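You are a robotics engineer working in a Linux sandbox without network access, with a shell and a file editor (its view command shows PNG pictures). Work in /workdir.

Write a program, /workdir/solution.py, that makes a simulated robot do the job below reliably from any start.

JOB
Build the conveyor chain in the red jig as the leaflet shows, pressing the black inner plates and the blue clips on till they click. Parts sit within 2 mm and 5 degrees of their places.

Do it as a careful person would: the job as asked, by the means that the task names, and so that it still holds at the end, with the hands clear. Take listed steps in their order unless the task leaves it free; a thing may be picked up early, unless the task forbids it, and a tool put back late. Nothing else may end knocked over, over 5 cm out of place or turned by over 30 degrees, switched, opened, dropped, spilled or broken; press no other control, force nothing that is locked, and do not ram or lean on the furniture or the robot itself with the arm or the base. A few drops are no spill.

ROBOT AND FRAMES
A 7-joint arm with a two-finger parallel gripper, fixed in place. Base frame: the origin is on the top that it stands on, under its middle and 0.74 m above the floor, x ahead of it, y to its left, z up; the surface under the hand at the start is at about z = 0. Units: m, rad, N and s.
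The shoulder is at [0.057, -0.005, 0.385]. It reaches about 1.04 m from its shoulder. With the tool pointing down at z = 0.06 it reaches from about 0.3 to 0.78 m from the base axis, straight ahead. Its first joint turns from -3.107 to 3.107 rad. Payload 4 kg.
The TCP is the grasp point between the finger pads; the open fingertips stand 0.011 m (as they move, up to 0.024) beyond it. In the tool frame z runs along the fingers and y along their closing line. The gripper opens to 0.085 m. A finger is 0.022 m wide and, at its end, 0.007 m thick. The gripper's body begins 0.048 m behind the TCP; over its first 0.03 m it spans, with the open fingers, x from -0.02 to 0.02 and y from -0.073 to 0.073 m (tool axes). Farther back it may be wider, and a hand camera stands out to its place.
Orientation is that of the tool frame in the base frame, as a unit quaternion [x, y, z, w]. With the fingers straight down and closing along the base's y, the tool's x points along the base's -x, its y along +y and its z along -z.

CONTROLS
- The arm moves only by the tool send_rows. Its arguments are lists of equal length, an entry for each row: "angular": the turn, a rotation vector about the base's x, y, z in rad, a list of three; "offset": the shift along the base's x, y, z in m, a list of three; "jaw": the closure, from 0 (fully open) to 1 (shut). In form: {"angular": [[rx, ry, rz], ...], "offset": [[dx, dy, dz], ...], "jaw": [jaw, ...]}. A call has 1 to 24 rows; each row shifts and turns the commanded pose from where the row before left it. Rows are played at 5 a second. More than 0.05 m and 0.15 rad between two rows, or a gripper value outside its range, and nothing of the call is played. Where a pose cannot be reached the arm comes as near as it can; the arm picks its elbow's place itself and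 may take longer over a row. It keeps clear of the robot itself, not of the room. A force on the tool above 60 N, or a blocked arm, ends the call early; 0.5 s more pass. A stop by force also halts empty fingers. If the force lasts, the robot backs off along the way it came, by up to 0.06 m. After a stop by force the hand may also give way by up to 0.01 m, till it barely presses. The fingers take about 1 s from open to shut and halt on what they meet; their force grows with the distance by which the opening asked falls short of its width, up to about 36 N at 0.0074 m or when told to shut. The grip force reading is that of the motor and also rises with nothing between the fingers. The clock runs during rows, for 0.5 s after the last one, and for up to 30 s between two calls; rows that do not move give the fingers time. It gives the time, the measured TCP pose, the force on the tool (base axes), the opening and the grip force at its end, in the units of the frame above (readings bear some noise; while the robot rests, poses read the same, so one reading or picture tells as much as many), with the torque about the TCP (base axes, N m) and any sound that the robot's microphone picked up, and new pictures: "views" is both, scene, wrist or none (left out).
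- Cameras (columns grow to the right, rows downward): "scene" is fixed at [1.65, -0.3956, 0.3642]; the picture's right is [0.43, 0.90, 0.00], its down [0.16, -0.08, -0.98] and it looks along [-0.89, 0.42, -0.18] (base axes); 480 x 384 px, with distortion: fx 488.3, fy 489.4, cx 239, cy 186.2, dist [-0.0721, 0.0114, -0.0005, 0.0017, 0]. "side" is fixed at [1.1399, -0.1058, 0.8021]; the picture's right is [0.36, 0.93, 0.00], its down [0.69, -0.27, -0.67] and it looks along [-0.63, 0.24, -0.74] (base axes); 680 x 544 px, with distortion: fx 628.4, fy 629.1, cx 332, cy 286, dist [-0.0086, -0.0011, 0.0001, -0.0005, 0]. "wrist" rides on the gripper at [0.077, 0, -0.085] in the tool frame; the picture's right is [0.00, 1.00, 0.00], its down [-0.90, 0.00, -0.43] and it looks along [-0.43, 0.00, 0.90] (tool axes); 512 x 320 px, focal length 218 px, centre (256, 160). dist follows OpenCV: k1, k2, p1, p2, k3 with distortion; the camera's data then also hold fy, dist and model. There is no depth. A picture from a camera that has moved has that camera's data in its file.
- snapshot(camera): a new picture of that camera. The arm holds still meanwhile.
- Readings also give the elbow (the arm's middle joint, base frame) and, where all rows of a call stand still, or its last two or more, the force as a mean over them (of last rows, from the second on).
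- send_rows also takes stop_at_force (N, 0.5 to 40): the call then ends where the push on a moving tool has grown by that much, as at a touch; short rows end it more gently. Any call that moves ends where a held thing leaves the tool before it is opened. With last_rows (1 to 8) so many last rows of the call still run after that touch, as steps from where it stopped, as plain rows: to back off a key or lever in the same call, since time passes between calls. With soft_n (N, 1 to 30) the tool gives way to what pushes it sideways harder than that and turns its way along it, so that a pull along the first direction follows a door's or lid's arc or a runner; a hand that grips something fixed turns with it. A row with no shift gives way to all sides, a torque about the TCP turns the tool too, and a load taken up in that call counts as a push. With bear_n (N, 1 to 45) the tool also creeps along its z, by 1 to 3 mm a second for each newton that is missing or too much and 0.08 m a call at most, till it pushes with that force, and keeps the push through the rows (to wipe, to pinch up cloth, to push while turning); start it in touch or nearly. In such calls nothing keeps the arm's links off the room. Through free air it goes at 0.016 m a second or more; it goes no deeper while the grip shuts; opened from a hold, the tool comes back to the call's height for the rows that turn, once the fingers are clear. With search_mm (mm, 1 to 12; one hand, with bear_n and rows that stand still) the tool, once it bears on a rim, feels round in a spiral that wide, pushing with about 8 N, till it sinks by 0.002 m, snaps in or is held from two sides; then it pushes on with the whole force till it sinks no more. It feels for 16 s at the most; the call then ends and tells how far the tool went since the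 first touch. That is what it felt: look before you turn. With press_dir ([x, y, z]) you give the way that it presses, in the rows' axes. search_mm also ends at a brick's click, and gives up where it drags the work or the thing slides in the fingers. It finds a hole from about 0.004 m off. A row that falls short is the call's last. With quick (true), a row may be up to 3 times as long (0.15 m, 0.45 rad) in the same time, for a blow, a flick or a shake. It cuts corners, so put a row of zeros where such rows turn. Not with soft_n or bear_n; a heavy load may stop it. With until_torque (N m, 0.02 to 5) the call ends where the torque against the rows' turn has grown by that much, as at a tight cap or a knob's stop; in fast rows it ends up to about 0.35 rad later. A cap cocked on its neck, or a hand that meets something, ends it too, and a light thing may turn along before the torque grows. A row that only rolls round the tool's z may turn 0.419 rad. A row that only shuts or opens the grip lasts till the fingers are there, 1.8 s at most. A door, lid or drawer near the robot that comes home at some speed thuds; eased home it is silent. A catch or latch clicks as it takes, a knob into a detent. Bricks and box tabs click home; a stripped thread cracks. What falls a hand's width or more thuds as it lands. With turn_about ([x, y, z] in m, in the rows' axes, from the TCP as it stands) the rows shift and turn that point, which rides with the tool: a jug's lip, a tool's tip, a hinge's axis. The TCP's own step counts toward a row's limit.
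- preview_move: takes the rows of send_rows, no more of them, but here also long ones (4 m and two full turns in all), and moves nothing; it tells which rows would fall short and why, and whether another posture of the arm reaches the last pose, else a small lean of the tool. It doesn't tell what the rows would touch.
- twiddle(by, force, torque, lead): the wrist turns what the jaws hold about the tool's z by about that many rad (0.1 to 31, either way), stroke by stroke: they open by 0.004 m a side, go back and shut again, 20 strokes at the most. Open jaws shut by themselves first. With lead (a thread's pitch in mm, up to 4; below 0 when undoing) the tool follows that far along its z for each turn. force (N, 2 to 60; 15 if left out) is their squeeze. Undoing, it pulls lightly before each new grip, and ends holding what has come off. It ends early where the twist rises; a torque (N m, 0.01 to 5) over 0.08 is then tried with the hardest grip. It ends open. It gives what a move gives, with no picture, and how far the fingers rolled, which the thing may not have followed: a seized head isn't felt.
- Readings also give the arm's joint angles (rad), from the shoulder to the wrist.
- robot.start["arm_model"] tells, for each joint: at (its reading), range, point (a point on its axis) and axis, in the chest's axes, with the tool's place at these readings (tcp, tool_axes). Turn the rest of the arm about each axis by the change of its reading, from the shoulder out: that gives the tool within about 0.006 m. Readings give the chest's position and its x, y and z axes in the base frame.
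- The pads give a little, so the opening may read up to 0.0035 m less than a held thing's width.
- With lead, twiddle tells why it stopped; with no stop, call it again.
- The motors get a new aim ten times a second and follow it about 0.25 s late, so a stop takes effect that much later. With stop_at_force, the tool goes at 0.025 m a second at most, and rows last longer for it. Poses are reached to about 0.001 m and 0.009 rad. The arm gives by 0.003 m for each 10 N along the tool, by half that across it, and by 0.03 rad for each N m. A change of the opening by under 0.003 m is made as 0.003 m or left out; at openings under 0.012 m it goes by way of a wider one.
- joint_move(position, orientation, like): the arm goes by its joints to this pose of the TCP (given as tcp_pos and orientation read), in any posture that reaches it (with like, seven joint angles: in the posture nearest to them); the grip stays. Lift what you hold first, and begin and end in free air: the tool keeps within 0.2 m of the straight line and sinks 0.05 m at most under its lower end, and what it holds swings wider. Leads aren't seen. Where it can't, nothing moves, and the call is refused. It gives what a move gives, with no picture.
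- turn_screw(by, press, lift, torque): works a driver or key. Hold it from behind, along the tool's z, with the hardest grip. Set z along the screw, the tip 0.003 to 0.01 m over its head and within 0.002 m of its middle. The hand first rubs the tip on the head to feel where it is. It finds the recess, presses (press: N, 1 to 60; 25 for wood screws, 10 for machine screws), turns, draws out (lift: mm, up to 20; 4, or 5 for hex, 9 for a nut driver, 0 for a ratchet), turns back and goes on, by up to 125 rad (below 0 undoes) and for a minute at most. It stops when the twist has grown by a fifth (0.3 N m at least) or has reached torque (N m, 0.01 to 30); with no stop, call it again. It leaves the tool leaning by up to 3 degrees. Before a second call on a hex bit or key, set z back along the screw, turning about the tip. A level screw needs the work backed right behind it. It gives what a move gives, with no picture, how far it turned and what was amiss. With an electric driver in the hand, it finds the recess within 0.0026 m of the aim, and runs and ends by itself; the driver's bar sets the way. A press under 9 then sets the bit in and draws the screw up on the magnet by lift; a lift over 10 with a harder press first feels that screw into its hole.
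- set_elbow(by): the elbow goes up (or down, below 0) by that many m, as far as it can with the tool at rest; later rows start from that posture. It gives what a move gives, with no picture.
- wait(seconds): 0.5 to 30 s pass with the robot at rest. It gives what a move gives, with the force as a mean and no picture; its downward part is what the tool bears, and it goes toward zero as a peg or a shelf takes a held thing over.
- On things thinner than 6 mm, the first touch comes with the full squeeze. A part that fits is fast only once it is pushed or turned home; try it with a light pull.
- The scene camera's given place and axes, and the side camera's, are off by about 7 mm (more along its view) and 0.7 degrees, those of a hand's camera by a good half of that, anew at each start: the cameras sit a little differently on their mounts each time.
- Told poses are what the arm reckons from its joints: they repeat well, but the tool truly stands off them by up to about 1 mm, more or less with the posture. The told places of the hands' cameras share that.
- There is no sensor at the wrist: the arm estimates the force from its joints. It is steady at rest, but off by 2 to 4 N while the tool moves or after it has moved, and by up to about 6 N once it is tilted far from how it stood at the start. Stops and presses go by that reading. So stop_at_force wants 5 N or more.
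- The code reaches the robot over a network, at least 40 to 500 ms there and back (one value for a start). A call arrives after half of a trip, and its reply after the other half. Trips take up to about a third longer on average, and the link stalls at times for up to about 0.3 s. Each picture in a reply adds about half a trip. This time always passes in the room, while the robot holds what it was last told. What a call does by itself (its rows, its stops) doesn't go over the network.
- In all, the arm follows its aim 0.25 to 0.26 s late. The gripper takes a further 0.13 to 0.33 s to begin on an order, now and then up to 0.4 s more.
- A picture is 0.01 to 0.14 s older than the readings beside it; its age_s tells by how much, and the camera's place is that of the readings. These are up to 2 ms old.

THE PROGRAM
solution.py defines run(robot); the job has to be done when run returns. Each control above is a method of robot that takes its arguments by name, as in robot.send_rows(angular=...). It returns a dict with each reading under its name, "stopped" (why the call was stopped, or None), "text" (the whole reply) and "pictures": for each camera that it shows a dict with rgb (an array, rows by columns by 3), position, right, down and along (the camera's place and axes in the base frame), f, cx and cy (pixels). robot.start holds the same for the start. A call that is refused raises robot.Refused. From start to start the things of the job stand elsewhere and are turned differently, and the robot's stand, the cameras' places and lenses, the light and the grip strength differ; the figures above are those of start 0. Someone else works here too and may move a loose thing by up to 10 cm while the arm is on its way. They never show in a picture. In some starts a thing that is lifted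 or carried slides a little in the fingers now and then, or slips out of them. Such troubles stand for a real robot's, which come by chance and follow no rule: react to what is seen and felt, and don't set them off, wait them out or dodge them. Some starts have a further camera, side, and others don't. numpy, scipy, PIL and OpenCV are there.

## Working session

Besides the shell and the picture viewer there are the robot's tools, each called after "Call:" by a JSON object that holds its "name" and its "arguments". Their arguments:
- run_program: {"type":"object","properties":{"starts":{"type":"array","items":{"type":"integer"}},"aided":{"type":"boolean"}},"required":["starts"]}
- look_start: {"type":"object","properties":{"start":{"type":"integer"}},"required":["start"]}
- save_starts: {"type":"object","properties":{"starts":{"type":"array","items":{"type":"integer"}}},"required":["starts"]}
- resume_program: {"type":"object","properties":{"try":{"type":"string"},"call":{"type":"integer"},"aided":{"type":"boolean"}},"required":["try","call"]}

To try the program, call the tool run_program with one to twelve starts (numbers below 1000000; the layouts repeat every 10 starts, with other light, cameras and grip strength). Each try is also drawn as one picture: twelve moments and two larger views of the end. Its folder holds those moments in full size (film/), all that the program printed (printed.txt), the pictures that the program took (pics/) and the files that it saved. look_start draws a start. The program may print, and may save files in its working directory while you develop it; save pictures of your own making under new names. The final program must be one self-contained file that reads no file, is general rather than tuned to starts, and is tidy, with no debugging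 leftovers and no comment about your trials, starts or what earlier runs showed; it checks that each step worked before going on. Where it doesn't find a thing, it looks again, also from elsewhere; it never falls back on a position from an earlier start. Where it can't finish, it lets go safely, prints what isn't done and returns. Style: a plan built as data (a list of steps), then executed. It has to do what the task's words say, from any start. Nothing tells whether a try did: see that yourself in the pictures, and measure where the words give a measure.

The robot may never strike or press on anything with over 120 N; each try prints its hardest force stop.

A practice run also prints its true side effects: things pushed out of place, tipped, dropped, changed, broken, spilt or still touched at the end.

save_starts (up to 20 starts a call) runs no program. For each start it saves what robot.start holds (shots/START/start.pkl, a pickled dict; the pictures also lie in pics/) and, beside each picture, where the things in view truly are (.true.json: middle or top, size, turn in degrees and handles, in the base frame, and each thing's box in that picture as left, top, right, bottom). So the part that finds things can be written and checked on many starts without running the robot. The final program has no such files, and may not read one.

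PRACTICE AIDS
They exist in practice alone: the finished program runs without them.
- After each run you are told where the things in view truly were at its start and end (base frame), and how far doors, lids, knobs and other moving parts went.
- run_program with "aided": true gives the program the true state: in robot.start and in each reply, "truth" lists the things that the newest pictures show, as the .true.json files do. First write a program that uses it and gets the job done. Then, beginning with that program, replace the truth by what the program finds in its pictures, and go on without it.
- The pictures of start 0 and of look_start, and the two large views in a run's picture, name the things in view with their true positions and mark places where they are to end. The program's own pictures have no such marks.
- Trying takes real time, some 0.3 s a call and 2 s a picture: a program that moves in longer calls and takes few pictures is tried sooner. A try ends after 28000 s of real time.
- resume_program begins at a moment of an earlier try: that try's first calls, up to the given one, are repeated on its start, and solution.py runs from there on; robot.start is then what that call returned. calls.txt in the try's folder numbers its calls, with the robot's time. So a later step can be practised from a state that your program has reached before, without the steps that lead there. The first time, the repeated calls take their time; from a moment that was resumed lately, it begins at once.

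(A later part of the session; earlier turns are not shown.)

```bash
cd /workdir && cat src/d_things.py
```

```text
# ---------------------------------------------------------------------------- the things

def circle(radius, x=0.0, count=20):
    """An outline as rows of (x, y, normal x, normal y)."""
    angle = (np.arange(count) + 0.5) * 2 * np.pi / count
    normal = np.c_[np.cos(angle), np.sin(angle)]
    return np.c_[radius * normal + (x, 0), normal]


def rectangle(long, wide, x=0.0, step=0.004):
    sides = []
    for sign in (-1, 1):
        sides += [(x + a, sign * wide, 0, sign) for a in np.arange(0.003 - long, long - 0.002, step)]
        sides += [(x + sign * long, a, sign, 0) for a in np.arange(0.003 - wide, wide - 0.002, step / 2)]
    return np.array(sides)


def stadium(radius, count=28):
    ends = circle(radius, count=count)
    ends[:, 0] += PITCH / 2 * np.sign(ends[:, 2])
    along = np.linspace(-0.022, 0.022, count // 3)
    return np.r_[ends, [(x, side * radius, 0, side) for x in along for side in (-1, 1)]]


def pair(radius, count=20):
    return np.r_[circle(radius, -PITCH / 2, count), circle(radius, PITCH / 2, count)]


def hollow(outline):
    return outline * (1, 1, -1, -1)


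def at_height(outline, z):
    return np.c_[outline[:, :2], np.full(len(outline), z)]


def rim(outline, z, when=ALWAYS):
    return np.c_[at_height(outline, z), outline[:, 2:], np.full(len(outline), when)]


def wall(outline, low, high):
    """The edges of an upright wall that stand out against what is behind it."""
    return np.r_[rim(outline, low, FACING), rim(outline, high, AVERTED)]


def patch(xs, ys, z):
    x, y = grid(xs, ys)
    return np.c_[x, y, np.full(len(x), z)]


PITCH = 0.05
JIG_TOP, STEEL_TOP, CHAIN_TOP = 0.012, 0.0168, 0.052
JIG_OUTLINE = wall(rectangle(0.155, 0.03), 0.0, JIG_TOP)
JIG_EDGES = np.r_[JIG_OUTLINE, rim(rectangle(0.1423, 0.022), STEEL_TOP, AVERTED)]
POCKET_EDGES = np.concatenate([rim(hollow(rectangle(0.0385, 0.0137, x)), STEEL_TOP, AVERTED)
                               for x in (-PITCH, PITCH)])
JIG_SOLIDS = (
    [((-0.155, 0.155), (-0.03, 0.03), (0, JIG_TOP))]
    + [((-0.1423, 0.1423), y, (0, STEEL_TOP)) for y in ((-0.022, -0.0137), (0.0137, 0.022))]
    + [(x, (-0.022, 0.022), (0, STEEL_TOP)) for x in ((-0.1423, -0.0885), (-0.0115, 0.0115), (0.0885, 0.1423))]
    + [((x - 0.004, x + 0.004), (-0.004, 0.004), (0, 0.029)) for x in (-0.125, 0.125)]
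)
JIG_PATTERN = [
    ("red", at_height(rectangle(0.149, 0.0265, step=0.016), JIG_TOP)),
    ("red", patch((-0.08, -0.05, -0.02, 0.02, 0.05, 0.08), (-0.006, 0.006), JIG_TOP)),
    ("grey", patch((-0.135, -0.115, -0.097, 0.0, 0.097, 0.115, 0.135), (-0.012, 0.012), STEEL_TOP)),
    ("table", at_height(rectangle(0.167, 0.042, step=0.025), 0.006)),
]

CARD_SLOPE = turn("x", np.radians(60))
CARD_PATTERN = [
    ("other", carry(CARD_SLOPE, patch(np.linspace(-0.2, 0.2, 9), (0.008, 0.06, 0.15), 0))),
    ("other", carry(CARD_SLOPE, patch((-0.2, 0.2), np.linspace(0.01, 0.15, 6), 0))),
    ("table", patch(np.linspace(-0.2, 0.2, 9), (-0.008,), 0)),
    ("table", carry(CARD_SLOPE, patch((-0.224, 0.224), np.linspace(0.01, 0.15, 6), 0))),
]

BOARD_HALF, BOARD_TOP, RAIL_TOP = 0.1, 0.006, 0.018
RAIL = (-0.0355, 0.0355), (-0.0085, 0.0085), (BOARD_TOP - RAIL_TOP, 0)     # as it lies under its plate
BOARD_PATTERN = [
    ("other", at_height(rectangle(0.094, 0.094, step=0.03), BOARD_TOP)),
    ("wood", patch(np.linspace(-0.085, 0.085, 6), np.linspace(-0.085, 0.085, 6), BOARD_TOP)),
    ("table", at_height(rectangle(0.107, 0.107, step=0.03), 0.003)),
]

ACROSS, LENGTHWISE, ANY_WAY = 0.0, np.pi / 2, None
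UPRIGHT = np.eye(4)
BEVEL = 0.001


@dataclass(eq=False)
class Grip:
    """A way to hold a part. The fingers come down the z axis of a frame that lies in the part."""
    frame: np.ndarray
    closing: float      # the turn of the closing line from that frame's y
    width: float        # between the pads
    tips: float         # the height of the fingertips in that frame
    top: float          # and that of the top of what they hold
    cost: float = 0.0
    span: float = 0.0   # half of the length of flat faces, which the pads may meet anywhere


@dataclass(eq=False)
class Kind:
    """A kind of part. Its frame has x along it and z up from the middle of its underside."""
    name: str
    long: float         # half of its length and width
    wide: float
    high: float
    seat: float         # the height of its underside in the jig, before any press
    play: float         # this near its seat, it is surely on its posts
    pattern: list       # its colours from above, its colours from all sides, and its edges
    skin: list
    edges: np.ndarray
    grips: list
    post: float = 0.0   # the radius of a link's two posts

    def surroundings(self, colour):
        """The pattern of the part standing free on something of a colour."""
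        outline = circle(0.021, count=12) if self.long == self.wide else stadium(self.wide + 0.005, 12)
        return self.pattern + [(colour, at_height(outline, min(self.high / 2, 0.004)))]


def plate_face(radius, z):
    return np.r_[patch((-0.013, 0.0, 0.013), (-0.6 * radius, 0.0, 0.6 * radius), z),
                 patch((-PITCH / 2, PITCH / 2), (-0.8 * radius, 0.8 * radius), z),
                 patch((-PITCH / 2 - 0.8 * radius, PITCH / 2 + 0.8 * radius), (0.0,), z)]


def facing(points, normals=(0, 0, 0)):
    return np.c_[points, np.broadcast_to(normals, points.shape)]


def plate_skin(radius, z):
    return facing(np.r_[at_height(stadium(radius - 0.0015, 16), z), patch((-0.012, 0.0, 0.012), (-0.003, 0.003), z)])


def link(name, colour, post, high, seat, play, edges):
    pattern = [(colour, plate_face(0.0125, 0.004)), ("other", at_height(pair(0.8 * post, 6), high))]
    posts = np.concatenate([at_height(pair(0.7 * post, 4), z) for z in (0.6 * high, high - 0.002)])
    skin = [(colour, plate_skin(0.0125, 0.002)), ("other", facing(posts))]
    grips = [Grip(UPRIGHT, LENGTHWISE, PITCH + 2 * post, 0.007, high),
             *(Grip(shift(x), ANY_WAY, 2 * post, 0.007, high, 1.0) for x in (-PITCH / 2, PITCH / 2)),
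             Grip(shift(z=0.004) @ turn("x", np.pi), LENGTHWISE, 0.075, -0.004, 0.004, 6.0),
             *(Grip(shift(z=0.002) @ turn("x", angle), ACROSS, 0.004, -0.004, 0.0125, 6.0, 0.009)
               for angle in (-np.pi / 2, np.pi / 2))]
    return Kind(name, 0.0375, 0.0125, high, seat, play, pattern, skin, edges, grips, post)


def roller(radius, high, seat, play):
    pattern = [("white", at_height(circle(0.0095, count=10), high)), ("dim", at_height(circle(0.003, count=5), high))]
    ring, bore, side = circle(0.0097, count=12), circle(0.004, count=6), circle(radius - 0.0007, count=14)
    ends = ((0.0, (0, 0, -1)), (high, (0, 0, 1)))
    skin = [("white", np.concatenate([facing(at_height(ring, z), normal) for z, normal in ends])),
            ("dim", np.concatenate([facing(at_height(bore, z), normal) for z, normal in ends])),
            ("grey", np.concatenate([facing(at_height(side, z), at_height(side[:, 2:], 0)) for z in (0.001, high - 0.001)]))]
    edges = np.r_[wall(circle(radius, count=36), BEVEL, high - BEVEL / 2), rim(hollow(circle(0.0078, count=28)), high)]
    grips = [Grip(UPRIGHT, ANY_WAY, 2 * radius, 0.003, high),
             Grip(shift(-radius, 0, high / 2) @ turn("y", np.pi / 2), LENGTHWISE, high, 0.003, 2 * radius, 6.0)]
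    return Kind("roller", radius, radius, high, seat, play, pattern, skin, edges, grips)


def plate(name, colour, radius, hole, high, seat, play):
    edges = np.r_[wall(stadium(radius - 0.0001), BEVEL, high - BEVEL / 2), wall(hollow(pair(hole, 14)), BEVEL, high)]
    grips = [Grip(UPRIGHT, ACROSS, 2 * radius, -high, high, span=0.009)]
    if PITCH / 2 + radius > RAIL[0][1]:     # its ends overhang the rail
        grips.append(Grip(UPRIGHT, LENGTHWISE, PITCH + 2 * radius, -0.0045, high, 8.0))
    return Kind(name, PITCH / 2 + radius, radius, high, seat, play, [(colour, plate_face(radius, high))],
                [(colour, plate_skin(radius, high / 2))], edges, grips)


PIN_LINK = link("pin link", "yellow", 0.0045, 0.04, JIG_TOP, 0.002,
                np.r_[wall(stadium(0.0124), 0.0007, 0.0035), rim(pair(0.0045, 12), 0.0385, AVERTED)])
BUSH_LINK = link("bush link", "black", 0.0075, 0.024, 0.016, 0.008,
                 np.r_[wall(stadium(0.0124), 0.0007, 0.0035), rim(pair(0.0073), 0.0238, AVERTED),
                       rim(hollow(pair(0.0048, 14)), 0.024)])
ROLLER = roller(0.0115, 0.016, 0.02, 0.008)
INNER_PLATE = plate("inner plate", "black", 0.0125, 0.0076, 0.004, 0.0375, 0.0016)
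OUTER_PLATE = plate("outer plate", "yellow", 0.0125, 0.0047, 0.004, 0.0403, 0.006)
CLIP = plate("clip", "blue", 0.0095, 0.0047, 0.002, 0.0467, 0.0016)
LOOSE_KINDS, BOARD_KINDS = (PIN_LINK, BUSH_LINK, ROLLER), (INNER_PLATE, OUTER_PLATE, CLIP)


@dataclass(eq=False)
class Part:
    kind: Kind
    pose: np.ndarray

    @property
    def level(self):
        return self.pose[2, 2] > 0.997

    @property
    def centre(self):
        return place_of(self.pose @ shift(z=self.kind.high / 2))

    @property
    def box(self):
        kind = self.kind
        return Box((-kind.long, kind.long), (-kind.wide, kind.wide), (0, kind.high), self.pose)

    @property
    def boxes(self):
        """Its shape more closely: a link is a plate and two posts."""
        kind, around = self.kind, (-self.kind.post, self.kind.post)
        if not kind.post:
            return [self.box]
        posts = [Box(around, around, (0, kind.high), self.pose @ shift(x)) for x in (-PITCH / 2, PITCH / 2)]
        return [Box((-kind.long, kind.long), (-kind.wide, kind.wide), (0, 0.004), self.pose)] + posts

    @property
    def balls(self):
        outline = rectangle(self.kind.long - 0.002, self.kind.wide - 0.002, step=0.02)
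        points = carry(self.pose, np.r_[at_height(outline, 0.002), at_height(outline, self.kind.high - 0.002)])
        return np.c_[points, np.full(len(points), 0.002)]


def spun(poses, yaws):
    return (poses[:, None] @ turn("z", yaws)).reshape(-1, 4, 4)


def find_jig(view):
    """The pose of the empty jig, or None."""
    poses = spots(view, "grey", STEEL_TOP, 0.008)
    poses = poses[match([view], [("red", at_height(circle(0.027), JIG_TOP))], poses)[0] > 0.15]
    pose, score = best_match([view], JIG_PATTERN, spun(poses, np.arange(0, np.pi, 0.06)), (0.008, 0.06))
    return pose if score > 0.2 else None


def calibrate(views, jig):
    """From pictures of the empty jig from many sides: the jig's pose, the camera's true pose in its
    told frame, and how well they fit. Each told pose may be a little off as well."""
    spread = np.r_[0.01, 0.01, 0.05, 0.0003, [0.004] * 3, [0.008] * 3, [0.0004] * 3 * len(views)]

    def model(state):
        x = state * spread
        return [view.pose @ inv(view.told @ nudge(x[4:10])) @ shift(*slack) @ jig @ flat(*x[:4])
                for view, slack in zip(views, x[10:].reshape(-1, 3))]

    rough, _ = fit_model(views, JIG_OUTLINE[::SUB], model, 0 * spread, (16, 12, 8, 5, 3), "ground")
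    state, share = fit_model(views, np.r_[JIG_EDGES, POCKET_EDGES][::SUB], model, rough, (3, 3, 2, 1.5, 1, 1, 1))
    x = state * spread
    return jig @ flat(*x[:4]), nudge(x[4:10]), share


SUB = 3
def find_card(views, jig):
    """The pose of the lower edge of the leaflet, which stands beside the jig; or None."""
    side, x, y, yaw = grid((0, np.pi), np.arange(-0.24, 0.25, 0.02), np.arange(0.13, 0.42, 0.015),
                           np.arange(-0.48, 0.5, 0.08))
    pose, score = best_match(views, CARD_PATTERN, jig @ turn("z", side) @ flat(x, y, yaw), (0.02, 0.08))
    return pose if score > 0.5 else None


def find_board(views):
    """The pose of the wooden board that the plates lie on, or None."""
    poses = np.concatenate([spots(view, "wood", BOARD_TOP, 0.01) for view in views])
    poses = poses[match(views, [("table", at_height(circle(0.15), 0))], poses)[0] > 0.4]
    pose, score = best_match(views, BOARD_PATTERN, spun(poses, np.arange(0, np.pi / 2, 0.08)), (0.01, 0.08))
    return pose if score > 0.35 else None


def find_parts(view, kind, z, ground, allowed):
    """The parts of a kind that a picture shows standing at a height, each with its merit."""
    pattern = kind.surroundings(ground)
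    colour, face = pattern[0]
    poses = shift(z=z) @ spots(view, "other" if kind is ROLLER else colour, z + face[0, 2], 0.003)
    poses = poses[allowed(place_of(poses))]
    ring = [(ground, at_height(circle(kind.wide + 0.012, count=12), face[0, 2]))]
    poses = poses[match([view], ring, poses)[0] > 0.25]
    poses = spun(poses, np.zeros(1) if kind is ROLLER else np.arange(0, np.pi, 0.2))
    score, sight = match([view], pattern, poses)
    likely = (score > 0.3) & (sight > 0.5)
    poses, score, found = poses[likely], score[likely], []
    while len(poses):
        rough, value = best_match([view], pattern, poses[[score.argmax()]], (0.003, 0.2), rounds=2)
        spread = (0.003, 0.003, 0.0005, 0, 0, 0.1 * (kind is not ROLLER))
        pose, share = fit_edges([view], kind.edges, rough, spread, (2, 1.5, 1, 1))
        if value > 0.42 and share > 0.45 and match([view], pattern, pose)[1] > 0.75:
            found.append((value * share * np.sqrt(kind.long), Part(kind, pose)))
        others = apart(poses, rough) > kind.long + 0.005
        others[score.argmax()] = False
        poses, score = poses[others], score[others]
    return found


def appraise(view, kind, pose, spread):
    """A part as a picture has it near the pose where it is expected, and how much of it is there."""
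    pose, share = fit_edges([view], kind.edges, pose, np.multiply(spread, (1, 1, 1, 1, 1, kind is not ROLLER)))
    return Part(kind, pose), share * np.sqrt(match([view], kind.pattern[:1], pose)[0])


RESTING_TILTS = (0.0, 0.0, np.pi / 2, 1.8, np.pi)      # upright, on the side and upturned


def colour_cloud(views, colour, place):
    """The points round a place that have a colour in most pictures, each with a weight that is low
    amid a wide stretch of that colour."""
    around = np.arange(-0.14, 0.14, 0.004)
    points = np.stack(grid(place[0] + around, place[1] + around, np.arange(0.002, 0.06, 0.004)), 1)
    found, amid, seen = 0.0, 0.0, 1e-6
    for view in views:
        pixels = view.pixels(carry(inv(view.pose), points))
        clear = sample(view.clear, pixels)
        found = found + clear * sample(view.colours[colour], pixels)
        amid = amid + clear * sample(cv2.blur(view.colours[colour], (51, 51)), pixels)
        seen = seen + clear
    keep = found > np.maximum(0.6 * seen, 1.5)
    return points[keep], (1.01 - amid[keep] / seen[keep]) ** 6


def find_fallen(views, kind, place, solids, likely=()):
    """The best account of a part that lies anyhow near a place, among some boxes, or at one of some
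    likely poses: its score and the part."""
    solids = [box for box in solids if box.distance(place) < 0.3]
    supports = [TABLE] + [box for box in solids if box.top < 0.06]
    colour, face, hull = kind.skin[0][0], kind.skin[0][1][:, :3], kind.edges[::3, :3]
    origin = shift(z=-face[:, 2].mean())

    def merit(centred):
        poses = centred @ origin
        free = (distance(carry(poses, face[::3]) + (0, 0, 0.002), solids + [TABLE]) > 0).mean(1)
        borne = ramp(distance(carry(poses, hull), supports).min(1), 0.012, 0.003)
        return likeness(views, kind.skin, hull, poses) * free ** 3 * borne

    points, weights = colour_cloud(views, colour, place)
    weights *= distance(points, solids + [TABLE]) > 0
    poses = np.reshape(likely, (-1, 4, 4))
    if weights.any():
        random = np.random.default_rng(0)
        yaws, spins = random.uniform(0, 2 * np.pi, (2, 80000))
        tilts = np.arccos(random.uniform(-1, 1, len(yaws)))
        tilts[30000:], spins[30000:] = random.choice(RESTING_TILTS, 50000), 0.0
        tries = shift(*random.choice(points, len(yaws), p=weights / weights.sum()).T)
        tries = tries @ turn("z", yaws) @ turn("x", tilts) @ turn("z", spins)
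        score, sight = match(views, [(colour, face[::2])], tries @ origin)
        tries = tries[np.argsort(-score * ramp(sight, 0, 2))[:15000]]
        tries = climb(merit, distinct(tries, merit(tries), 80), np.array([0.004] * 3 + [0.3] * 3))
        poses = np.concatenate([poses, distinct(tries, merit(tries), 16) @ origin])
    fits = [fit_edges(views, kind.edges, pose, [0.002] * 3 + [0.1] * 3) for pose in poses]
    scored = [(share * merit(pose[None] @ inv(origin))[0] ** 0.5, settled(kind, pose)) for pose, share in fits]
    return max(scored, key=lambda entry: entry[0], default=(0.0, None))


def settled(kind, pose):
    """A part at a fitted pose: as upright as its symmetry allows, and level if it is nearly so."""
    middle = shift(z=kind.high / 2)
    pose = pose @ middle
    if pose[2, 2] < 0 and not kind.post:
        pose = pose @ turn("x", np.pi)
    if kind is ROLLER:
        pose = pose @ turn("z", np.arctan2(pose[2, 1], pose[2, 0]))
    floors = [z + kind.high / 2 for z in (0.0, BOARD_TOP) if abs(z + kind.high / 2 - pose[2, 3]) < 0.0015]
    if pose[2, 2] > (0.985 if floors else 0.997):
        pose = flat(*place_of(pose)[:2], yaw_of(pose), floors[0] if floors else pose[2, 3])
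    return Part(kind, pose @ inv(middle))
```

```bash
cd /workdir && cat src/e_bench.py
```

```text
# ---------------------------------------------------------------------------- the bench

LITTER = Box((-2, 2), (-2, 2), (-1, 0.043))     # the table with whatever stands on it
BENCH_REACH = (0.58, 0.4)                       # how far along and across from the jig its parts may lie
CARRY_HEIGHT = 0.068                            # of the underside of a part that is on its way


def raised(pose, z):
    return shift(z=np.maximum(z - pose[..., 2, 3], 0.0)) @ pose


def lookout(toward):
    """A place high over the table, in the direction of a pose, where the arm can turn freely."""
    return flat(*SHOULDER[:2], bearing(toward)) @ shift(0.40, 0, 0.42)


class Bench:
    """What is known of the bench, and the moves through free air that build and use this knowledge."""

    def __init__(self, robot):
        self.arm = Arm(robot)
        self.mount = np.eye(4)      # the camera's true pose, from its told pose
        self.green = self.jig = self.board = self.card = None
        self.walls = [Box((-2, 2), (-2, 2), (0, 0.28))]     # until the leaflet is known: stay above it
        self.screens = list(STAND)
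        self.fixtures = []          # the boxes of the jig and of bare rails
        self.parts = []             # those that still lie about
        self.placed = []            # those in the jig
        self.held = None            # the part in the fingers, with its pose in the tool frame
        self.fallen = None          # the part that was last tracked down

    def jig_box(self, half_width=0.03):
        return Box((-0.155, 0.155), (-half_width, half_width), (0, CHAIN_TOP), self.jig)

    def board_box(self, top=BOARD_TOP):
        return Box((-BOARD_HALF, BOARD_HALF), (-BOARD_HALF, BOARD_HALF), (0, top), self.board)

    def beside_jig(self, along, across=0.0):
        return place_of(self.jig @ shift(along, across))

    def stock(self, kind):
        return [part for part in self.parts if part.kind is kind]

    def solids(self, but=None):
        """The boxes of all that stands on the table."""
        parts = [box for part in self.parts + self.placed if part is not but for box in part.boxes]
        return STAND + self.walls + [self.board_box()] + self.fixtures + parts

    def room(self, poses):
        """How far the hand and what it holds stay from everything, on a move through free air."""
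        balls = list(hand_balls(self.arm.gap)) + ([self.held.balls] if self.held else [])
        boxes = STAND + self.walls + [LITTER] + ([] if self.jig is None else [self.jig_box()])
        return clearance(poses, np.concatenate(balls), boxes)

    def route(self, goal):
        """The lowest free path to a pose, or None."""
        start = self.arm.aim
        margin = min(0.012, self.room(np.array([start, goal])).min() - 0.002)
        for z in (0.0, 0.11, 0.14, 0.18, 0.24, 0.32, 0.38):
            leave, arrive = raised(start, z), raised(goal, z)
            direct = line(leave, arrive)
            middle = direct[len(direct) // 2]
            for push in (0.0, 0.08, -0.08, 0.16):
                via = shift(push * np.cos(bearing(middle)), push * np.sin(bearing(middle))) @ middle
                path = lines([start, leave, via, arrive, goal])
                if self.room(path).min() > margin and np.isfinite(postures(path)[1]).all():
                    return path
        return None

    def go(self, poses, cost):
        """Goes to the cheapest of some poses that can be reached, and tells which it is."""
        for index in np.argsort(cost)[:min(12, np.isfinite(cost).sum())]:
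            path = self.route(poses[index])
            if path is not None:
                self.arm.travel(path)
                return index
        raise Failure("there is no free way for the hand")

    def go_to(self, pose):
        self.go(pose[None], np.zeros(1))

    def look(self):
        """A new picture from where the hand is."""
        view = View(self.arm.picture(), self.arm.pose, self.arm.gap, self.green)
        view.pose = view.told @ self.mount
        view.screen(self.screens)
        if self.green is None:
            self.green = view.green
        return view

    def look_at(self, point, distance, yaw=None, pitch=0.3, earlier=()):
        """Looks at a point, with the hand set about as asked, and not from where earlier views were taken."""
        yaw = bearing(shift(*point)) if yaw is None else yaw
        yaws, pitches = grid(yaw + np.linspace(-np.pi, np.pi, 17)[1:], pitch + np.linspace(-1.0, 0.8, 13))
        poses = shift(*point) @ hand(yaws, pitches) @ shift(*-LENS - distance * GAZE)
        joints, cost = postures(poses)
        cost += (yaws - yaw) ** 2 + 4 * (pitches - pitch) ** 2
        cost += 6 * ramp(joints[:, 5], 0.4, 0.0) + 6 * ramp(joints[:, 0], 1.3, 1.7)
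        for view in earlier:
            cost += 8 * ramp(np.linalg.norm(carry(poses, LENS[None])[:, 0] - view.eye, axis=1), 0.14, 0.04)
        self.go(poses, np.where(self.room(poses) > 0.015, cost, np.inf))
        return self.look()

    def look_round(self, place, views):
        """Adds pictures of a place from four sides to some views."""
        for yaw, pitch in ((-1.4, -0.25), (0, 0.85), (0, -0.25), (1.4, -0.25)):
            with suppress(Failure):
                views.append(self.look_at(place, 0.22, bearing(shift(*place)) + yaw, pitch, views))

    def unwind(self):
        """If the wrist has turned inside out or the elbow has sunk, sets them right, high over the jig."""
        arm = self.arm
        if abs(arm.joints[4]) > 1.4 and arm.joints[5] < 0.1 or abs(arm.joints[2]) > 1.4:
            high = lookout(self.jig) @ hand(0, 0.3)
            for goal in (high, raised(arm.aim, 0.32)):
                with suppress(Failure):
                    if arm.aim[2, 3] < 0.3:
                        self.go_to(goal)
            if arm.aim[2, 3] > 0.15:
                arm.swing(high)

    def sight_jig(self):
        """Rises, turns the camera outward and looks round until it has the jig."""
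        arm = self.arm
        arm.move(raised(arm.aim, 0.40))
        high = lookout(arm.aim)
        arm.swing(high @ hand(0, 0.3))
        for yaw, pitch in ((0, 0.3), (0.8, 0.6), (-0.8, 0.6), (0, -0.2), (1.4, 0.5), (-1.4, 0.5)):
            arm.move(high @ hand(yaw, pitch), rest=2)
            jig = find_jig(self.look())
            if jig is not None:
                view = self.look_at(place_of(jig), 0.43)
                jig = find_jig(view)
            if jig is not None:
                self.jig = jig @ turn("z", np.pi * (np.cos(yaw_of(jig) - bearing(jig)) < 0))
                return view
        raise Failure("the jig is not to be seen")

    def calibrate_camera(self):
        """Looks closely at the empty jig from several sides, to learn its pose and the camera's."""
        self.walls = [Box((-1, 1), across, (0, 0.28), self.jig) for across in ((0.19, 1), (-1, -0.19))]
        sides = ((0, 1.57, 0.45), (0.06, 1.57, -0.1), (-0.06, 1.57, -0.1), (0, 0, 0.1),
                 (-0.06, -1.57, -0.1), (0.06, -1.57, -0.1), (0, -1.57, 0.45))
        views = [self.look_at(self.beside_jig(along), 0.2, yaw_of(self.jig) + yaw, pitch) for along, yaw, pitch in sides]
        jig, mount, share = calibrate(views, self.jig)
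        if share < 0.85:
            raise Failure("the jig could not be measured")
        self.jig, self.mount = jig, mount

    def survey(self):
        """Finds the jig, the leaflet, the board and the parts."""
        views = [self.sight_jig()] + [self.look_at(self.beside_jig(along), 0.43) for along in (0.27, -0.27)]
        self.calibrate_camera()
        for view in views:
            view.pose = view.told @ self.mount
        elsewhere = [(0, 0.15), (0, -0.15), (0.4, 0), (-0.4, 0)]
        while (card := find_card(views, self.jig)) is None or (board := find_board(views)) is None:
            if not elsewhere:
                raise Failure("the leaflet or the board with the plates is not to be seen")
            views.append(self.look_at(self.beside_jig(*elsewhere.pop()), 0.48))
        leaflet, above_foot = (Box((-0.22, 0.22), (low, 0.31), (-0.2, 0.005), card @ CARD_SLOPE) for low in (0, 0.035))
        self.board, self.card = board, card
        self.walls = [leaflet, Box((-1, 1), (0.22, 1), (0, 0.6), card)]
        self.screens = STAND + [above_foot]
        self.fixtures = [Box(*extent, self.jig) for extent in JIG_SOLIDS]
        for view in views:
            view.screen(self.screens)
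            self.take_stock(view, PIN_LINK)

    def on_bench(self, points):
        near_jig = (np.abs(carry(inv(self.jig), points)[:, :2]) < BENCH_REACH).all(1)
        return near_jig & (self.jig_box().distance(points) > 0.005)

    def on_board(self, points):
        return self.board_box(top=0.1).distance(points) == 0

    def on_table(self, points):
        return self.on_bench(points) & ~self.on_board(points)

    def take_stock(self, view, wanted):
        """Enters the parts that a picture shows, and strikes out those that have gone from their places."""
        loose = LOOSE_KINDS if wanted in LOOSE_KINDS else BOARD_KINDS
        found = [f for kind in loose for f in find_parts(view, kind, 0.0, "table", self.on_table)]
        found += [f for kind in BOARD_KINDS for f in find_parts(view, kind, RAIL_TOP, "ground", self.on_board)]
        seen = []
        for _, part in sorted(found, key=lambda f: -f[0]):
            if not any(other.box.hides(view.eye, view.eye + 2 * (part.centre - view.eye)) for other in seen):
                seen.append(part)

        def still_there(part):
            score, sight = match([view], part.kind.surroundings("ground"), part.pose)
            replaced = any(apart(part.pose, new.pose) < 0.02 for new in seen)
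            return not replaced and (score > 0.15 or sight < 0.9)

        self.parts = [part for part in self.parts if still_there(part)] + seen
        return seen

    def spot_fallen(self, views, kind, places, likely=(), left_out=()):
        """For each place, the score and the part that some pictures show best near it. Parts that
        are accounted for are left out of the pictures."""
        known = self.parts + [part for part in self.placed if part.kind is kind]
        for view in views:
            view.screen(self.screens + [box for part in known for box in part.boxes] + list(left_out))
        return [find_fallen(views, kind, place, self.solids(), likely) for place in places]

    def track_down(self, kind, place, likely=()):
        """Looks all round a place for a part that may lie anyhow, if in doubt twice. Gives it, or None."""
        views = []
        for _ in range(2):
            self.look_round(place, views)
            score, part = self.spot_fallen(views, kind, [place], likely)[0] if views else (0.0, None)
            self.note("fallen", kind=kind.name, place=place, pose=None if part is None else part.pose, score=score, views=views, solids=self.solids(), likely=likely)
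            if score < 0.22 or score > 0.52 and np.linalg.norm(part.centre - place) < 0.08:
                break
            place = part.centre
        self.fallen = part if score > 0.42 else None
        return self.fallen

    def search(self, kind, last_place=None):
        """Looks over the bench, from one place after another, until it knows of a part of a kind:
        first for one that stands as it should, then for one that has fallen over or rolled away."""
        tiles = [self.beside_jig(along, across) for along in (0, 0.2, -0.2, 0.4, -0.4) for across in (-0.14, 0.14)]
        places = [last_place] * (last_place is not None) + [place_of(self.board)] * (kind in BOARD_KINDS) + tiles
        views = []
        while places and not self.stock(kind):
            with suppress(Failure):
                views.append(self.look_at(places.pop(0), 0.3))
                board = find_board(views[-1:])
                self.board = self.board if board is None else board
                self.take_stock(views[-1], kind)
        if views and not self.stock(kind):
            hints = self.spot_fallen(views, kind, tiles, left_out=[self.jig_box(half_width=0.02)])
            for score, part in sorted(hints, key=lambda hint: -hint[0])[:4]:
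                if score > 0.15 and all(np.linalg.norm(part.centre - place) > 0.08 for place in places):
                    places.append(part.centre)
            places += [place_of(edge @ shift(along)) for edge in (self.card, self.jig) for along in (-0.1, 0.1)]
        while places and not self.stock(kind):
            self.parts += filter(None, [self.track_down(kind, places.pop(0))])
        if not self.stock(kind):
            raise Failure(f"no {kind.name} is to be seen")
```

```bash
cd /workdir && cat src/f_builder.py
```

```text
# ---------------------------------------------------------------------------- the work

Grasp = namedtuple("Grasp", "cost part grip opening hold direct")     # hold: the tool's pose in the part's frame
PITCHES = np.arange(-1.6, 1.65, 0.1)
TOUCH = 8.0


def holds_of(grip):
    """The poses of the tool in a part's frame that make a grip, by yaw and by pitch."""
    yaws = np.arange(0, 2 * np.pi, np.pi / 12) if grip.closing is ANY_WAY else grip.closing + np.array([0, np.pi])
    pad = 0.008
    centre = grip.frame @ shift(z=grip.tips + pad * np.cos(PITCHES) + 0.011 * np.abs(np.sin(PITCHES)))
    return centre @ hand(yaws[:, None], PITCHES) @ shift(z=pad - fingertip(grip.width))


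def hover(tool):
    """The pose from which the tool comes down along its own axis."""
    return tool @ shift(z=0.058 / np.minimum(tool[..., 2, 2], -0.5))


def stood_up(in_hand):
    """For a part's pose in the tool frame: its pose with the hand pitched so that the part is as
    upright as may be, and the tilt that is left."""
    up = in_hand[..., :3, 2]
    pitch = np.clip(np.arctan2(up[..., 0], -up[..., 2]), -0.7, 0.9) * (np.abs(up[..., 1]) < 0.7)
    stance = hand(0.0, pitch) @ in_hand
    return stance, np.arccos(np.clip(stance[..., 2, 2], -1, 1))


def is_seated(part, seated):
    miss = part.centre - seated.centre
    askew = part.kind is not ROLLER and abs(wrap(yaw_of(part.pose) - yaw_of(seated.pose), np.pi)) > 0.06
    return part.level and not askew and np.hypot(*miss[:2]) < 0.0025 and abs(miss[2]) < 0.003


class Builder(Bench):
    """The actions that make up the steps of the plan."""

    def __init__(self, robot):
        super().__init__(robot)
        self.grip = None
        self.astray = None      # the place near which the part in work was lost
        self.misses = []        # poses of the tool that failed to get it

    def note(self, tag, **values):
        pass

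    # ------------------------------------------------------------------------ taking a part

    def seats(self, kind, along):
        """The poses, all alike, that a part may have in its place in the jig."""
        yaws = np.arange(0, 2 * np.pi, np.pi / 12 if kind is ROLLER else np.pi)
        return self.jig @ flat(along, 0, yaws, kind.seat)

    def work_cost(self, tools, gap):
        """What it costs to work at these poses of the tool, over the jig."""
        body = hand_balls(gap)[1]
        room = clearance(tools, body, STAND + self.walls)
        free = (room > 0.012) & (clearance(tools, body, self.solids()) > 0.003)
        return postures(tools)[1] + np.where(free, 3 * ramp(room, 0.08, 0.012), np.inf)

    def grip_cost(self, part, grip, opening, tools):
        """Poses of the tool that make a grip on a part, raised clear of what is below; and their costs."""
        fingers, body = hand_balls(opening)
        fingers = np.r_[fingers, hand_balls(grip.width)[0][::4]]
        frame = part.pose @ grip.frame
        solids = [box for box in self.solids(but=part) if box.distance(part.centre) < 0.35]
        solids += [post for post in part.boxes[1:] if post.distance(place_of(frame)) > 0.03]
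        near = [box for box in solids if box.distance(part.centre) < 0.15]
        for _ in range(2):
            tools = shift(z=np.maximum(-clearance(tools, fingers, near + [TABLE]), 0)) @ tools
        above = hover(tools)
        track = np.stack([tools, (2 * tools + above) / 3, (tools + 2 * above) / 3, above, shift(z=0.012) @ tools])
        beside = [box for box in near if box.top > part.balls[:, 2].min()] + STAND
        room = np.minimum(clearance(track, fingers, beside), clearance(track, body, solids + [TABLE]) - 0.006).min(0)
        x, z = grid(np.linspace(-grip.span, grip.span, 7), np.linspace(0, grip.top, 9))
        face = carry(inv(tools) @ frame, np.c_[x, 0 * x, z])
        bite = np.where(np.abs(face[..., 0]) < 0.0095, fingertip(grip.width) - face[..., 2], -1.0).max(-1)
        cost = grip.cost + postures(tools)[1] + postures(above)[1] / 2 + 3 * np.arccos(-0.999 * tools[:, 2, 2]) ** 2
        cost += 5 * ramp(room, 0.012, 0.002) + 20 * ramp(room, 0.002, 0.0) + 8 * ramp(bite, 0.004, 0.0015)
        cost += 30 * (bite < 0.003) * (np.abs(tools[:, :3, 0] @ frame[:3, 2]) < 0.15)   # blunt tips ride over it
        cost += 0.1 * np.abs(heading(tools) - heading(self.arm.aim))
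        for miss in self.misses:
            cost += 15 * (np.abs(tools[:, :3, 1] @ miss[:3, 1]) * (tools[:, :3, 2] @ miss[:3, 2]) > 0.96)
        return tools, np.where((room > -0.0005) & (bite > 0.0015), cost, np.inf)

    def plan_grasp(self, part, along):
        """The best way to take a part: if possible so that it can go straight into the jig, and
        else so that it can be stood upright."""
        grasps = [Grasp(np.inf, part, None, OPEN, None, False)]
        for grip, (slack, risk) in product(part.kind.grips, ((0.018, 0.0), (0.008, 5.0))):
            holds, opening = holds_of(grip), min(grip.width + slack, OPEN)
            yaws, pitches = np.nonzero((part.pose @ holds)[..., 2, 2] < -0.55)
            if not len(yaws):
                continue
            tools, cost = self.grip_cost(part, grip, opening, part.pose @ holds[yaws, pitches])
            seating = self.work_cost(self.seats(part.kind, along)[:, None] @ holds[0], grip.width).min(0)
            seating = (seating + 4 * ramp(PITCHES, -0.35, -0.65))[pitches]
            direct = np.isfinite(seating) & (np.abs(PITCHES[pitches] - 0.05) < 0.7)
            direct &= part.level and grip.frame is UPRIGHT
            detour = 8.0 if part.kind in LOOSE_KINDS else 25.0
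            cost += np.where(direct, seating, detour + 10 * ramp(stood_up(inv(tools) @ part.pose)[1], 0.2, 0.8))
            best = cost.argmin()
            grasps.append(Grasp(cost[best] + risk, part, grip, opening, inv(part.pose) @ tools[best], direct[best]))
        return min(grasps, key=lambda grasp: grasp.cost)

    def look_again(self, part):
        """The part as it shows from above its place; None if it is not there."""
        view, kind = self.look(), part.kind
        self.parts.remove(part)
        near = [new for new in self.take_stock(view, kind) if apart(new.pose, part.pose) < 0.02]
        new, score = appraise(view, kind, part.pose, (0.002, 0.002, 0.001, 0, 0, 0.06))
        if not near and score > 0.4:
            near.append(new)
            self.parts.append(new)
        for new in near:
            twist = yaw_of(new.pose) - yaw_of(part.pose)
            left = 0.0 if kind is ROLLER else wrap(twist, np.pi)
            if new.kind is kind and apart(new.pose, part.pose) < 0.006 and abs(left) < 0.2:
                new.pose = new.pose @ turn("z", left - twist)
                return new
        return None

    def approach(self, kind, along):
        """Brings the open fingers over a part (the fallen one, if there is one); gives the grasp."""
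        seat, last_place = self.jig @ shift(along), None
        for _ in range(6):
            self.unwind()
            self.search(kind, last_place)
            grasp = min((self.plan_grasp(part, along) for part in self.stock(kind)),
                        key=lambda grasp: grasp.cost + 8 * apart(grasp.part.pose, seat) - 100 * (grasp.part is self.fallen))
            if not np.isfinite(grasp.cost):
                self.parts = [part for part in self.parts if part.kind is not kind]
                raise Failure(f"no {kind.name} lies where the fingers can take it")
            self.arm.opening = grasp.opening
            self.go_to(hover(grasp.part.pose @ grasp.hold))
            if not grasp.part.level:
                return grasp
            part, last_place = self.look_again(grasp.part), grasp.part.centre
            if part is None and grasp.part is self.fallen:
                self.parts.append(self.fallen)
                return grasp
            others = [box for other in self.parts if other is not part for box in other.boxes] + STAND
            if part and clearance(part.pose @ grasp.hold, hand_balls(self.arm.gap)[0], others) > -0.001:
                return grasp._replace(part=part)
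        raise Failure(f"the {kind.name} is not where it was seen")

    def pick(self, kind, along):
        """Takes a part and lifts it. Tells whether it is held so that it can go into the jig."""
        arm = self.arm
        _, part, self.grip, _, hold, direct = self.approach(kind, along)
        tool = part.pose @ hold
        self.parts.remove(part)
        self.astray = part.centre
        self.misses.append(tool)
        if abs(part.pose[2, 3] - RAIL_TOP) < 0.002 and self.on_board(part.centre):
            self.fixtures.append(Box(*RAIL, part.pose))
        arm.move(tool @ shift(z=-0.045), rest=2)
        lies_flat = kind in BOARD_KINDS and part.centre[2] < BOARD_TOP + kind.high      # go on to the ground
        if arm.feel(shift(z=-0.006 * lies_flat) @ tool, TOUCH) and arm.pose[2, 3] > tool[2, 3] + 0.003:
            raise Failure(f"the fingers met something over the {kind.name}")
        in_hand = inv(arm.pose) @ part.pose
        arm.set_fingers(self.grip.width - 0.009)
        if abs(arm.gap + 0.0002 - self.grip.width) > 0.0013:
            raise Failure(f"the fingers did not close on the {kind.name}")
        in_hand[1, 3] = inv(hold)[1, 3]
        self.held, self.astray, self.misses = Part(kind, in_hand), None, []
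        self.lift(max(CARRY_HEIGHT + 0.002 - part.balls[:, 2].min(), 0.025))
        return direct

    def lift(self, height):
        """Rises a little, then on straight up or, near an obstacle, back along the tool's axis."""
        arm = self.arm
        clear = shift(z=0.012) @ arm.aim
        ends = np.array([shift(z=height) @ arm.aim, clear @ shift(z=(height - 0.012) / clear[2, 2])])
        room = clearance(ends, np.concatenate(hand_balls(arm.gap)), STAND + self.walls)
        end = ends[0 if room[0] > min(room[1], 0.012) else 1]
        arm.follow(np.concatenate([line(arm.aim, clear, 0.004), line(clear, end, 0.015)]))

    def withdraw(self):
        """Rises until the fingers are above all that stands on the table."""
        self.lift(max(CARRY_HEIGHT + 0.025 - self.arm.aim[2, 3], 0.04))

    def slipped(self):
        return abs(self.arm.gap - self.grip.width) > 0.0025

    def check_grip(self):
        if self.slipped():
            raise Failure(f"the {self.held.kind.name} has slipped out of the fingers")

    # ------------------------------------------------------------------------ setting a part down

    def let_go(self):
        self.arm.set_fingers(self.arm.gap + 0.009)
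        self.held = None
        self.withdraw()

    def put_aside(self):
        """Stands the held part on a free spot beside the jig, where it is easy to take again. If the
        hand can't turn it wholly upright, the part is left to tip the rest of the way."""
        arm, held = self.arm, self.held
        stance, tilt = stood_up(held.pose)
        middle, lowest = Part(held.kind, stance).centre, carry(stance, held.kind.edges[:, :3])[:, 2].min()
        along, across, yaw = grid(np.arange(-0.2, 0.21, 0.04), (-0.14, -0.11, -0.085, 0.085, 0.11, 0.14),
                                  np.arange(0, 2 * np.pi, np.pi / 4))
        places = self.jig @ flat(along, across, yaw) @ turn("z", -yaw_of(stance)) @ shift(*-middle[:2], -lowest) @ stance
        tools = places @ inv(held.pose)
        space = np.array([(x, 0, 0.01, 0.015 + 0.02 * tilt) for x in (-0.04, 0, 0.04)])
        room = np.minimum(clearance(tools, np.concatenate(hand_balls(arm.gap + 0.009)), self.solids()),
                          clearance(places, space, self.solids()))
        regrasp = postures(self.jig @ flat(along, across, yaw) @ hand(LENGTHWISE * np.array([[1], [-1]]), 0.0))[1].min(0)
        cost = postures(tools)[1] + regrasp + 4 * ramp(room, 0.04, 0.01) + 3 * apart(tools, arm.aim)
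        index = self.go(shift(z=CARRY_HEIGHT) @ tools, np.where(room > 0.008, cost, np.inf))
        self.check_grip()
        arm.feel(shift(z=-0.008) @ tools[index], TOUCH)
        self.check_grip()
        part = settled(held.kind, places[index])
        self.astray = part.centre
        self.let_go()
        return part

    def sight_held(self, view):
        """Measures the part in the fingers, where it may also have slid or swung."""
        held, spread = self.held, (0.0015, 0.0015, 0.0006, 0.015, 0.015, 0.02)
        view.screen([], margin=0.002)
        view.colours["white"] = view.colours["grey"]        # as it looks in the hand's shadow
        drop, along, swing = grid(np.arange(0, 0.013, 0.003), (0, -0.005, 0.005), (0, -0.12, 0.12))
        poses = shift(z=-drop) @ view.tool @ shift(along) @ turn("y", swing) @ held.pose
        parts, scores = zip(*[appraise(view, held.kind, pose, spread) for pose in poses])
        chance = np.where(drop, 0.8, 1) * np.where(along, 0.75, 1) * np.where(swing, 0.85, 1)
        best = np.argmax(scores * chance)
        self.note("inhand", view=view, prior=view.tool @ held.pose, pose=parts[best].pose, kind=held.kind.name, best=best, score=scores[best], first=scores[0])
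        if scores[best] < 0.3:
            raise Failure(f"the {held.kind.name} cannot be made out in the fingers")
        held.pose = inv(view.tool) @ parts[best].pose
        return parts[best]

    def take_aim(self, along):
        """Holds the part beside its place and measures it and the jig in one picture. Gives its seat."""
        held = self.held
        seats = self.seats(held.kind, along)
        x, y = grid((-0.04, 0.0, 0.04), (-0.065, 0.065))
        aside = carry(turn("z", yaw_of(self.jig)), np.c_[x, y, np.full(len(x), CARRY_HEIGHT - held.kind.seat)])
        tools = seats @ inv(held.pose)
        poses = shift(*aside.T) @ tools[:, None]
        eyes, centres = carry(poses, LENS[None])[..., 0, :], place_of(poses @ held.pose)
        behind = eyes + (centres - eyes) * eyes[..., 2:] / (eyes - centres)[..., 2:]
        clutter = distance(behind, self.solids())
        far_side = y * place_of(inv(self.jig) @ self.arm.aim)[1] < 0
        cost = self.work_cost(tools, self.arm.gap) + 0.3 * np.abs(heading(tools) - heading(self.arm.aim))
        cost = (cost[:, None] + self.work_cost(poses, self.arm.gap) + 2 * ramp(clutter, 0.04, 0.0)
                + 20 * tools[:, :3, 0] @ aside.T + 3 * far_side)
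        index = self.go(poses.reshape(-1, 4, 4), cost.ravel()) // len(aside)
        view = self.look()
        self.check_grip()
        part = self.sight_held(view)
        view.screen(self.screens + [part.box, self.jig_box(half_width=0.0125)])
        jig, _ = fit_edges([view], JIG_EDGES, self.jig, (0.0005, 0.0005, 0.0005, 0, 0, 0.002), (1.5, 1, 1))
        return jig @ inv(self.jig) @ seats[index]

    def insert(self, seat):
        """Lets the held part down onto its seat by touch."""
        arm, kind = self.arm, self.held.kind
        tool = seat @ inv(self.held.pose)

        def height():
            self.check_grip()
            return arm.pose[2, 3] - tool[2, 3]

        over = shift(z=CARRY_HEIGHT - kind.seat) @ tool
        arm.follow(np.concatenate([line(arm.aim, over, 0.02), line(over, shift(z=0.058 - kind.seat) @ tool)]), rest=2)
        for force in (TOUCH, 1.5 * TOUCH):
            if height() > 0.0015:
                arm.feel(shift(z=-0.004) @ tool, force)
                self.note("touch" if force == TOUCH else "touch2", miss=offset(inv(seat) @ arm.pose @ self.held.pose))
        if height() > kind.play:
            arm.feel_round(TOUCH, 0.003)
            self.note("search", miss=offset(inv(seat) @ arm.pose @ self.held.pose), text=arm.reply["text"].split("\n")[-1][:200])
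        if height() > kind.play + 0.0005:
            raise Failure(f"the {kind.name} does not go down onto its seat")

    def in_place(self, view, seated):
        """Whether a picture shows a part on its seat."""
        part, score = appraise(view, seated.kind, seated.pose, (0.001, 0.001, 0.001, 0, 0, 0.02))
        self.note("placed", view=view, d=offset(inv(seated.pose) @ part.pose), score=score, ok=score > 0.38 and is_seated(part, seated))
        return score > 0.38 and is_seated(part, seated)

    # ------------------------------------------------------------------------ the steps

    def fit(self, kind, along):
        """Puts a part in its place in the jig. One that went astray is looked for first."""
        seated = Part(kind, self.seats(kind, along)[0])
        for _ in range(5):
            if self.astray is not None:
                fallen, self.astray = self.track_down(kind, self.astray, [seated.pose]), None
                if fallen and is_seated(fallen, seated):
                    self.placed.append(seated)
                    return
                self.parts += filter(None, [fallen])
            self.arm.snaps = 0
            if self.held is not None or self.pick(kind, along):
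                break
            part = self.put_aside()
            if part.level:
                self.parts, self.astray = self.parts + [part], None
        else:
            raise Failure(f"the {kind.name} cannot be held so that it fits the jig")
        self.insert(self.take_aim(along))
        self.astray = seated.centre
        self.let_go()
        if not self.in_place(self.look(), seated):
            raise Failure(f"the {kind.name} is not seen in its place")
        self.astray = None
        self.placed.append(seated)

    def press(self, kind, along):
        """Presses on the middle of a plate with the shut fingers, ever harder, until it snaps home."""
        arm = self.arm
        self.unwind()
        yaws = np.arange(0, 2 * np.pi, np.pi / 4)
        tools = self.jig @ shift(along, 0, kind.seat + kind.high + fingertip(0.0)) @ hand(yaws, 0.0)
        cost = self.work_cost(tools, 0.0) + np.linalg.norm(tools[:, :3, 0] - arm.aim[:3, 0], axis=1)
        tool = tools[self.go(shift(z=CARRY_HEIGHT - kind.seat) @ tools, cost)]
        arm.set_fingers(0.0)
        arm.feel(shift(z=-0.005) @ tool, TOUCH)
        self.note("press touch", miss=offset(inv(tool) @ arm.pose))
        for _ in range(14):
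            snapped = arm.snaps > 0
            arm.send(np.array([shift(z=-0.0035 if arm.push < 42 else -0.0015) @ arm.aim] * 2))
            if arm.reply.get("heard"): self.note("press", force=arm.reply["ft_force"], miss=offset(inv(tool) @ arm.pose)[:3], heard=arm.reply.get("heard"))
            if snapped or arm.reply["stopped"] or arm.push > 50 or arm.pose[2, 3] < tool[2, 3] - 0.005:
                break
        self.withdraw()
        if not arm.snaps:
            raise Failure(f"the {kind.name} did not snap")

    def recover(self, keep_hold):
        """Gets the hand back into free air after a failure, and notes where a part was lost."""
        arm = self.arm
        if self.held is not None and self.slipped():
            self.astray, self.held = place_of(arm.pose @ self.held.pose) * (1, 1, 0), None
        if self.held is None and arm.gap > max(arm.opening, 0.0) + 0.002:
            arm.set_fingers(arm.gap + 0.009)
        if arm.aim[2, 3] < CARRY_HEIGHT + 0.015:
            with suppress(Failure):
                self.withdraw()
        if self.jig is not None:
            self.unwind()
        if self.held is not None and not keep_hold:
            self.put_aside()
        if self.held is None:
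            arm.opening = OPEN


# ---------------------------------------------------------------------------- the plan

Step = namedtuple("Step", "text action arguments")


def steps(kind, places, *actions):
    return [Step(f"{action.__name__} the {kind.name} at {place:+d} mm", action, (kind, place / 1000))
            for place in places for action in actions]


PLAN = [
    Step("survey the bench", Builder.survey, ()),
    *steps(PIN_LINK, (-50, 50), Builder.fit),
    *steps(BUSH_LINK, (-100, 0, 100), Builder.fit),
    *steps(ROLLER, (-125, -75, -25, 25, 75, 125), Builder.fit),
    *steps(INNER_PLATE, (-100, 0, 100), Builder.fit, Builder.press),
    *steps(OUTER_PLATE, (-50, 50), Builder.fit),
    *steps(CLIP, (-50, 50), Builder.fit, Builder.press),
]
ATTEMPTS = 8


def carry_out(builder, step):
    """Does a step, if need be in several attempts. Tells whether it is done."""
    for attempt in range(1, ATTEMPTS + 1):
        try:
            step.action(builder, *step.arguments)
            return True
        except Failure as failure:
            print(f"{step.text}, attempt {attempt}: {failure}")
            with suppress(Failure):
                builder.recover(keep_hold=attempt % 2 == 1)
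    return False


def run(robot):
    builder = Builder(robot)
    for number, step in enumerate(PLAN):
        if not carry_out(builder, step):
            print("Not done: " + "; ".join(step.text for step in PLAN[number:]))
            with suppress(Failure):
                builder.recover(keep_hold=False)
            break
    with suppress(Failure):
        builder.go_to(raised(builder.arm.aim, 0.2))
```

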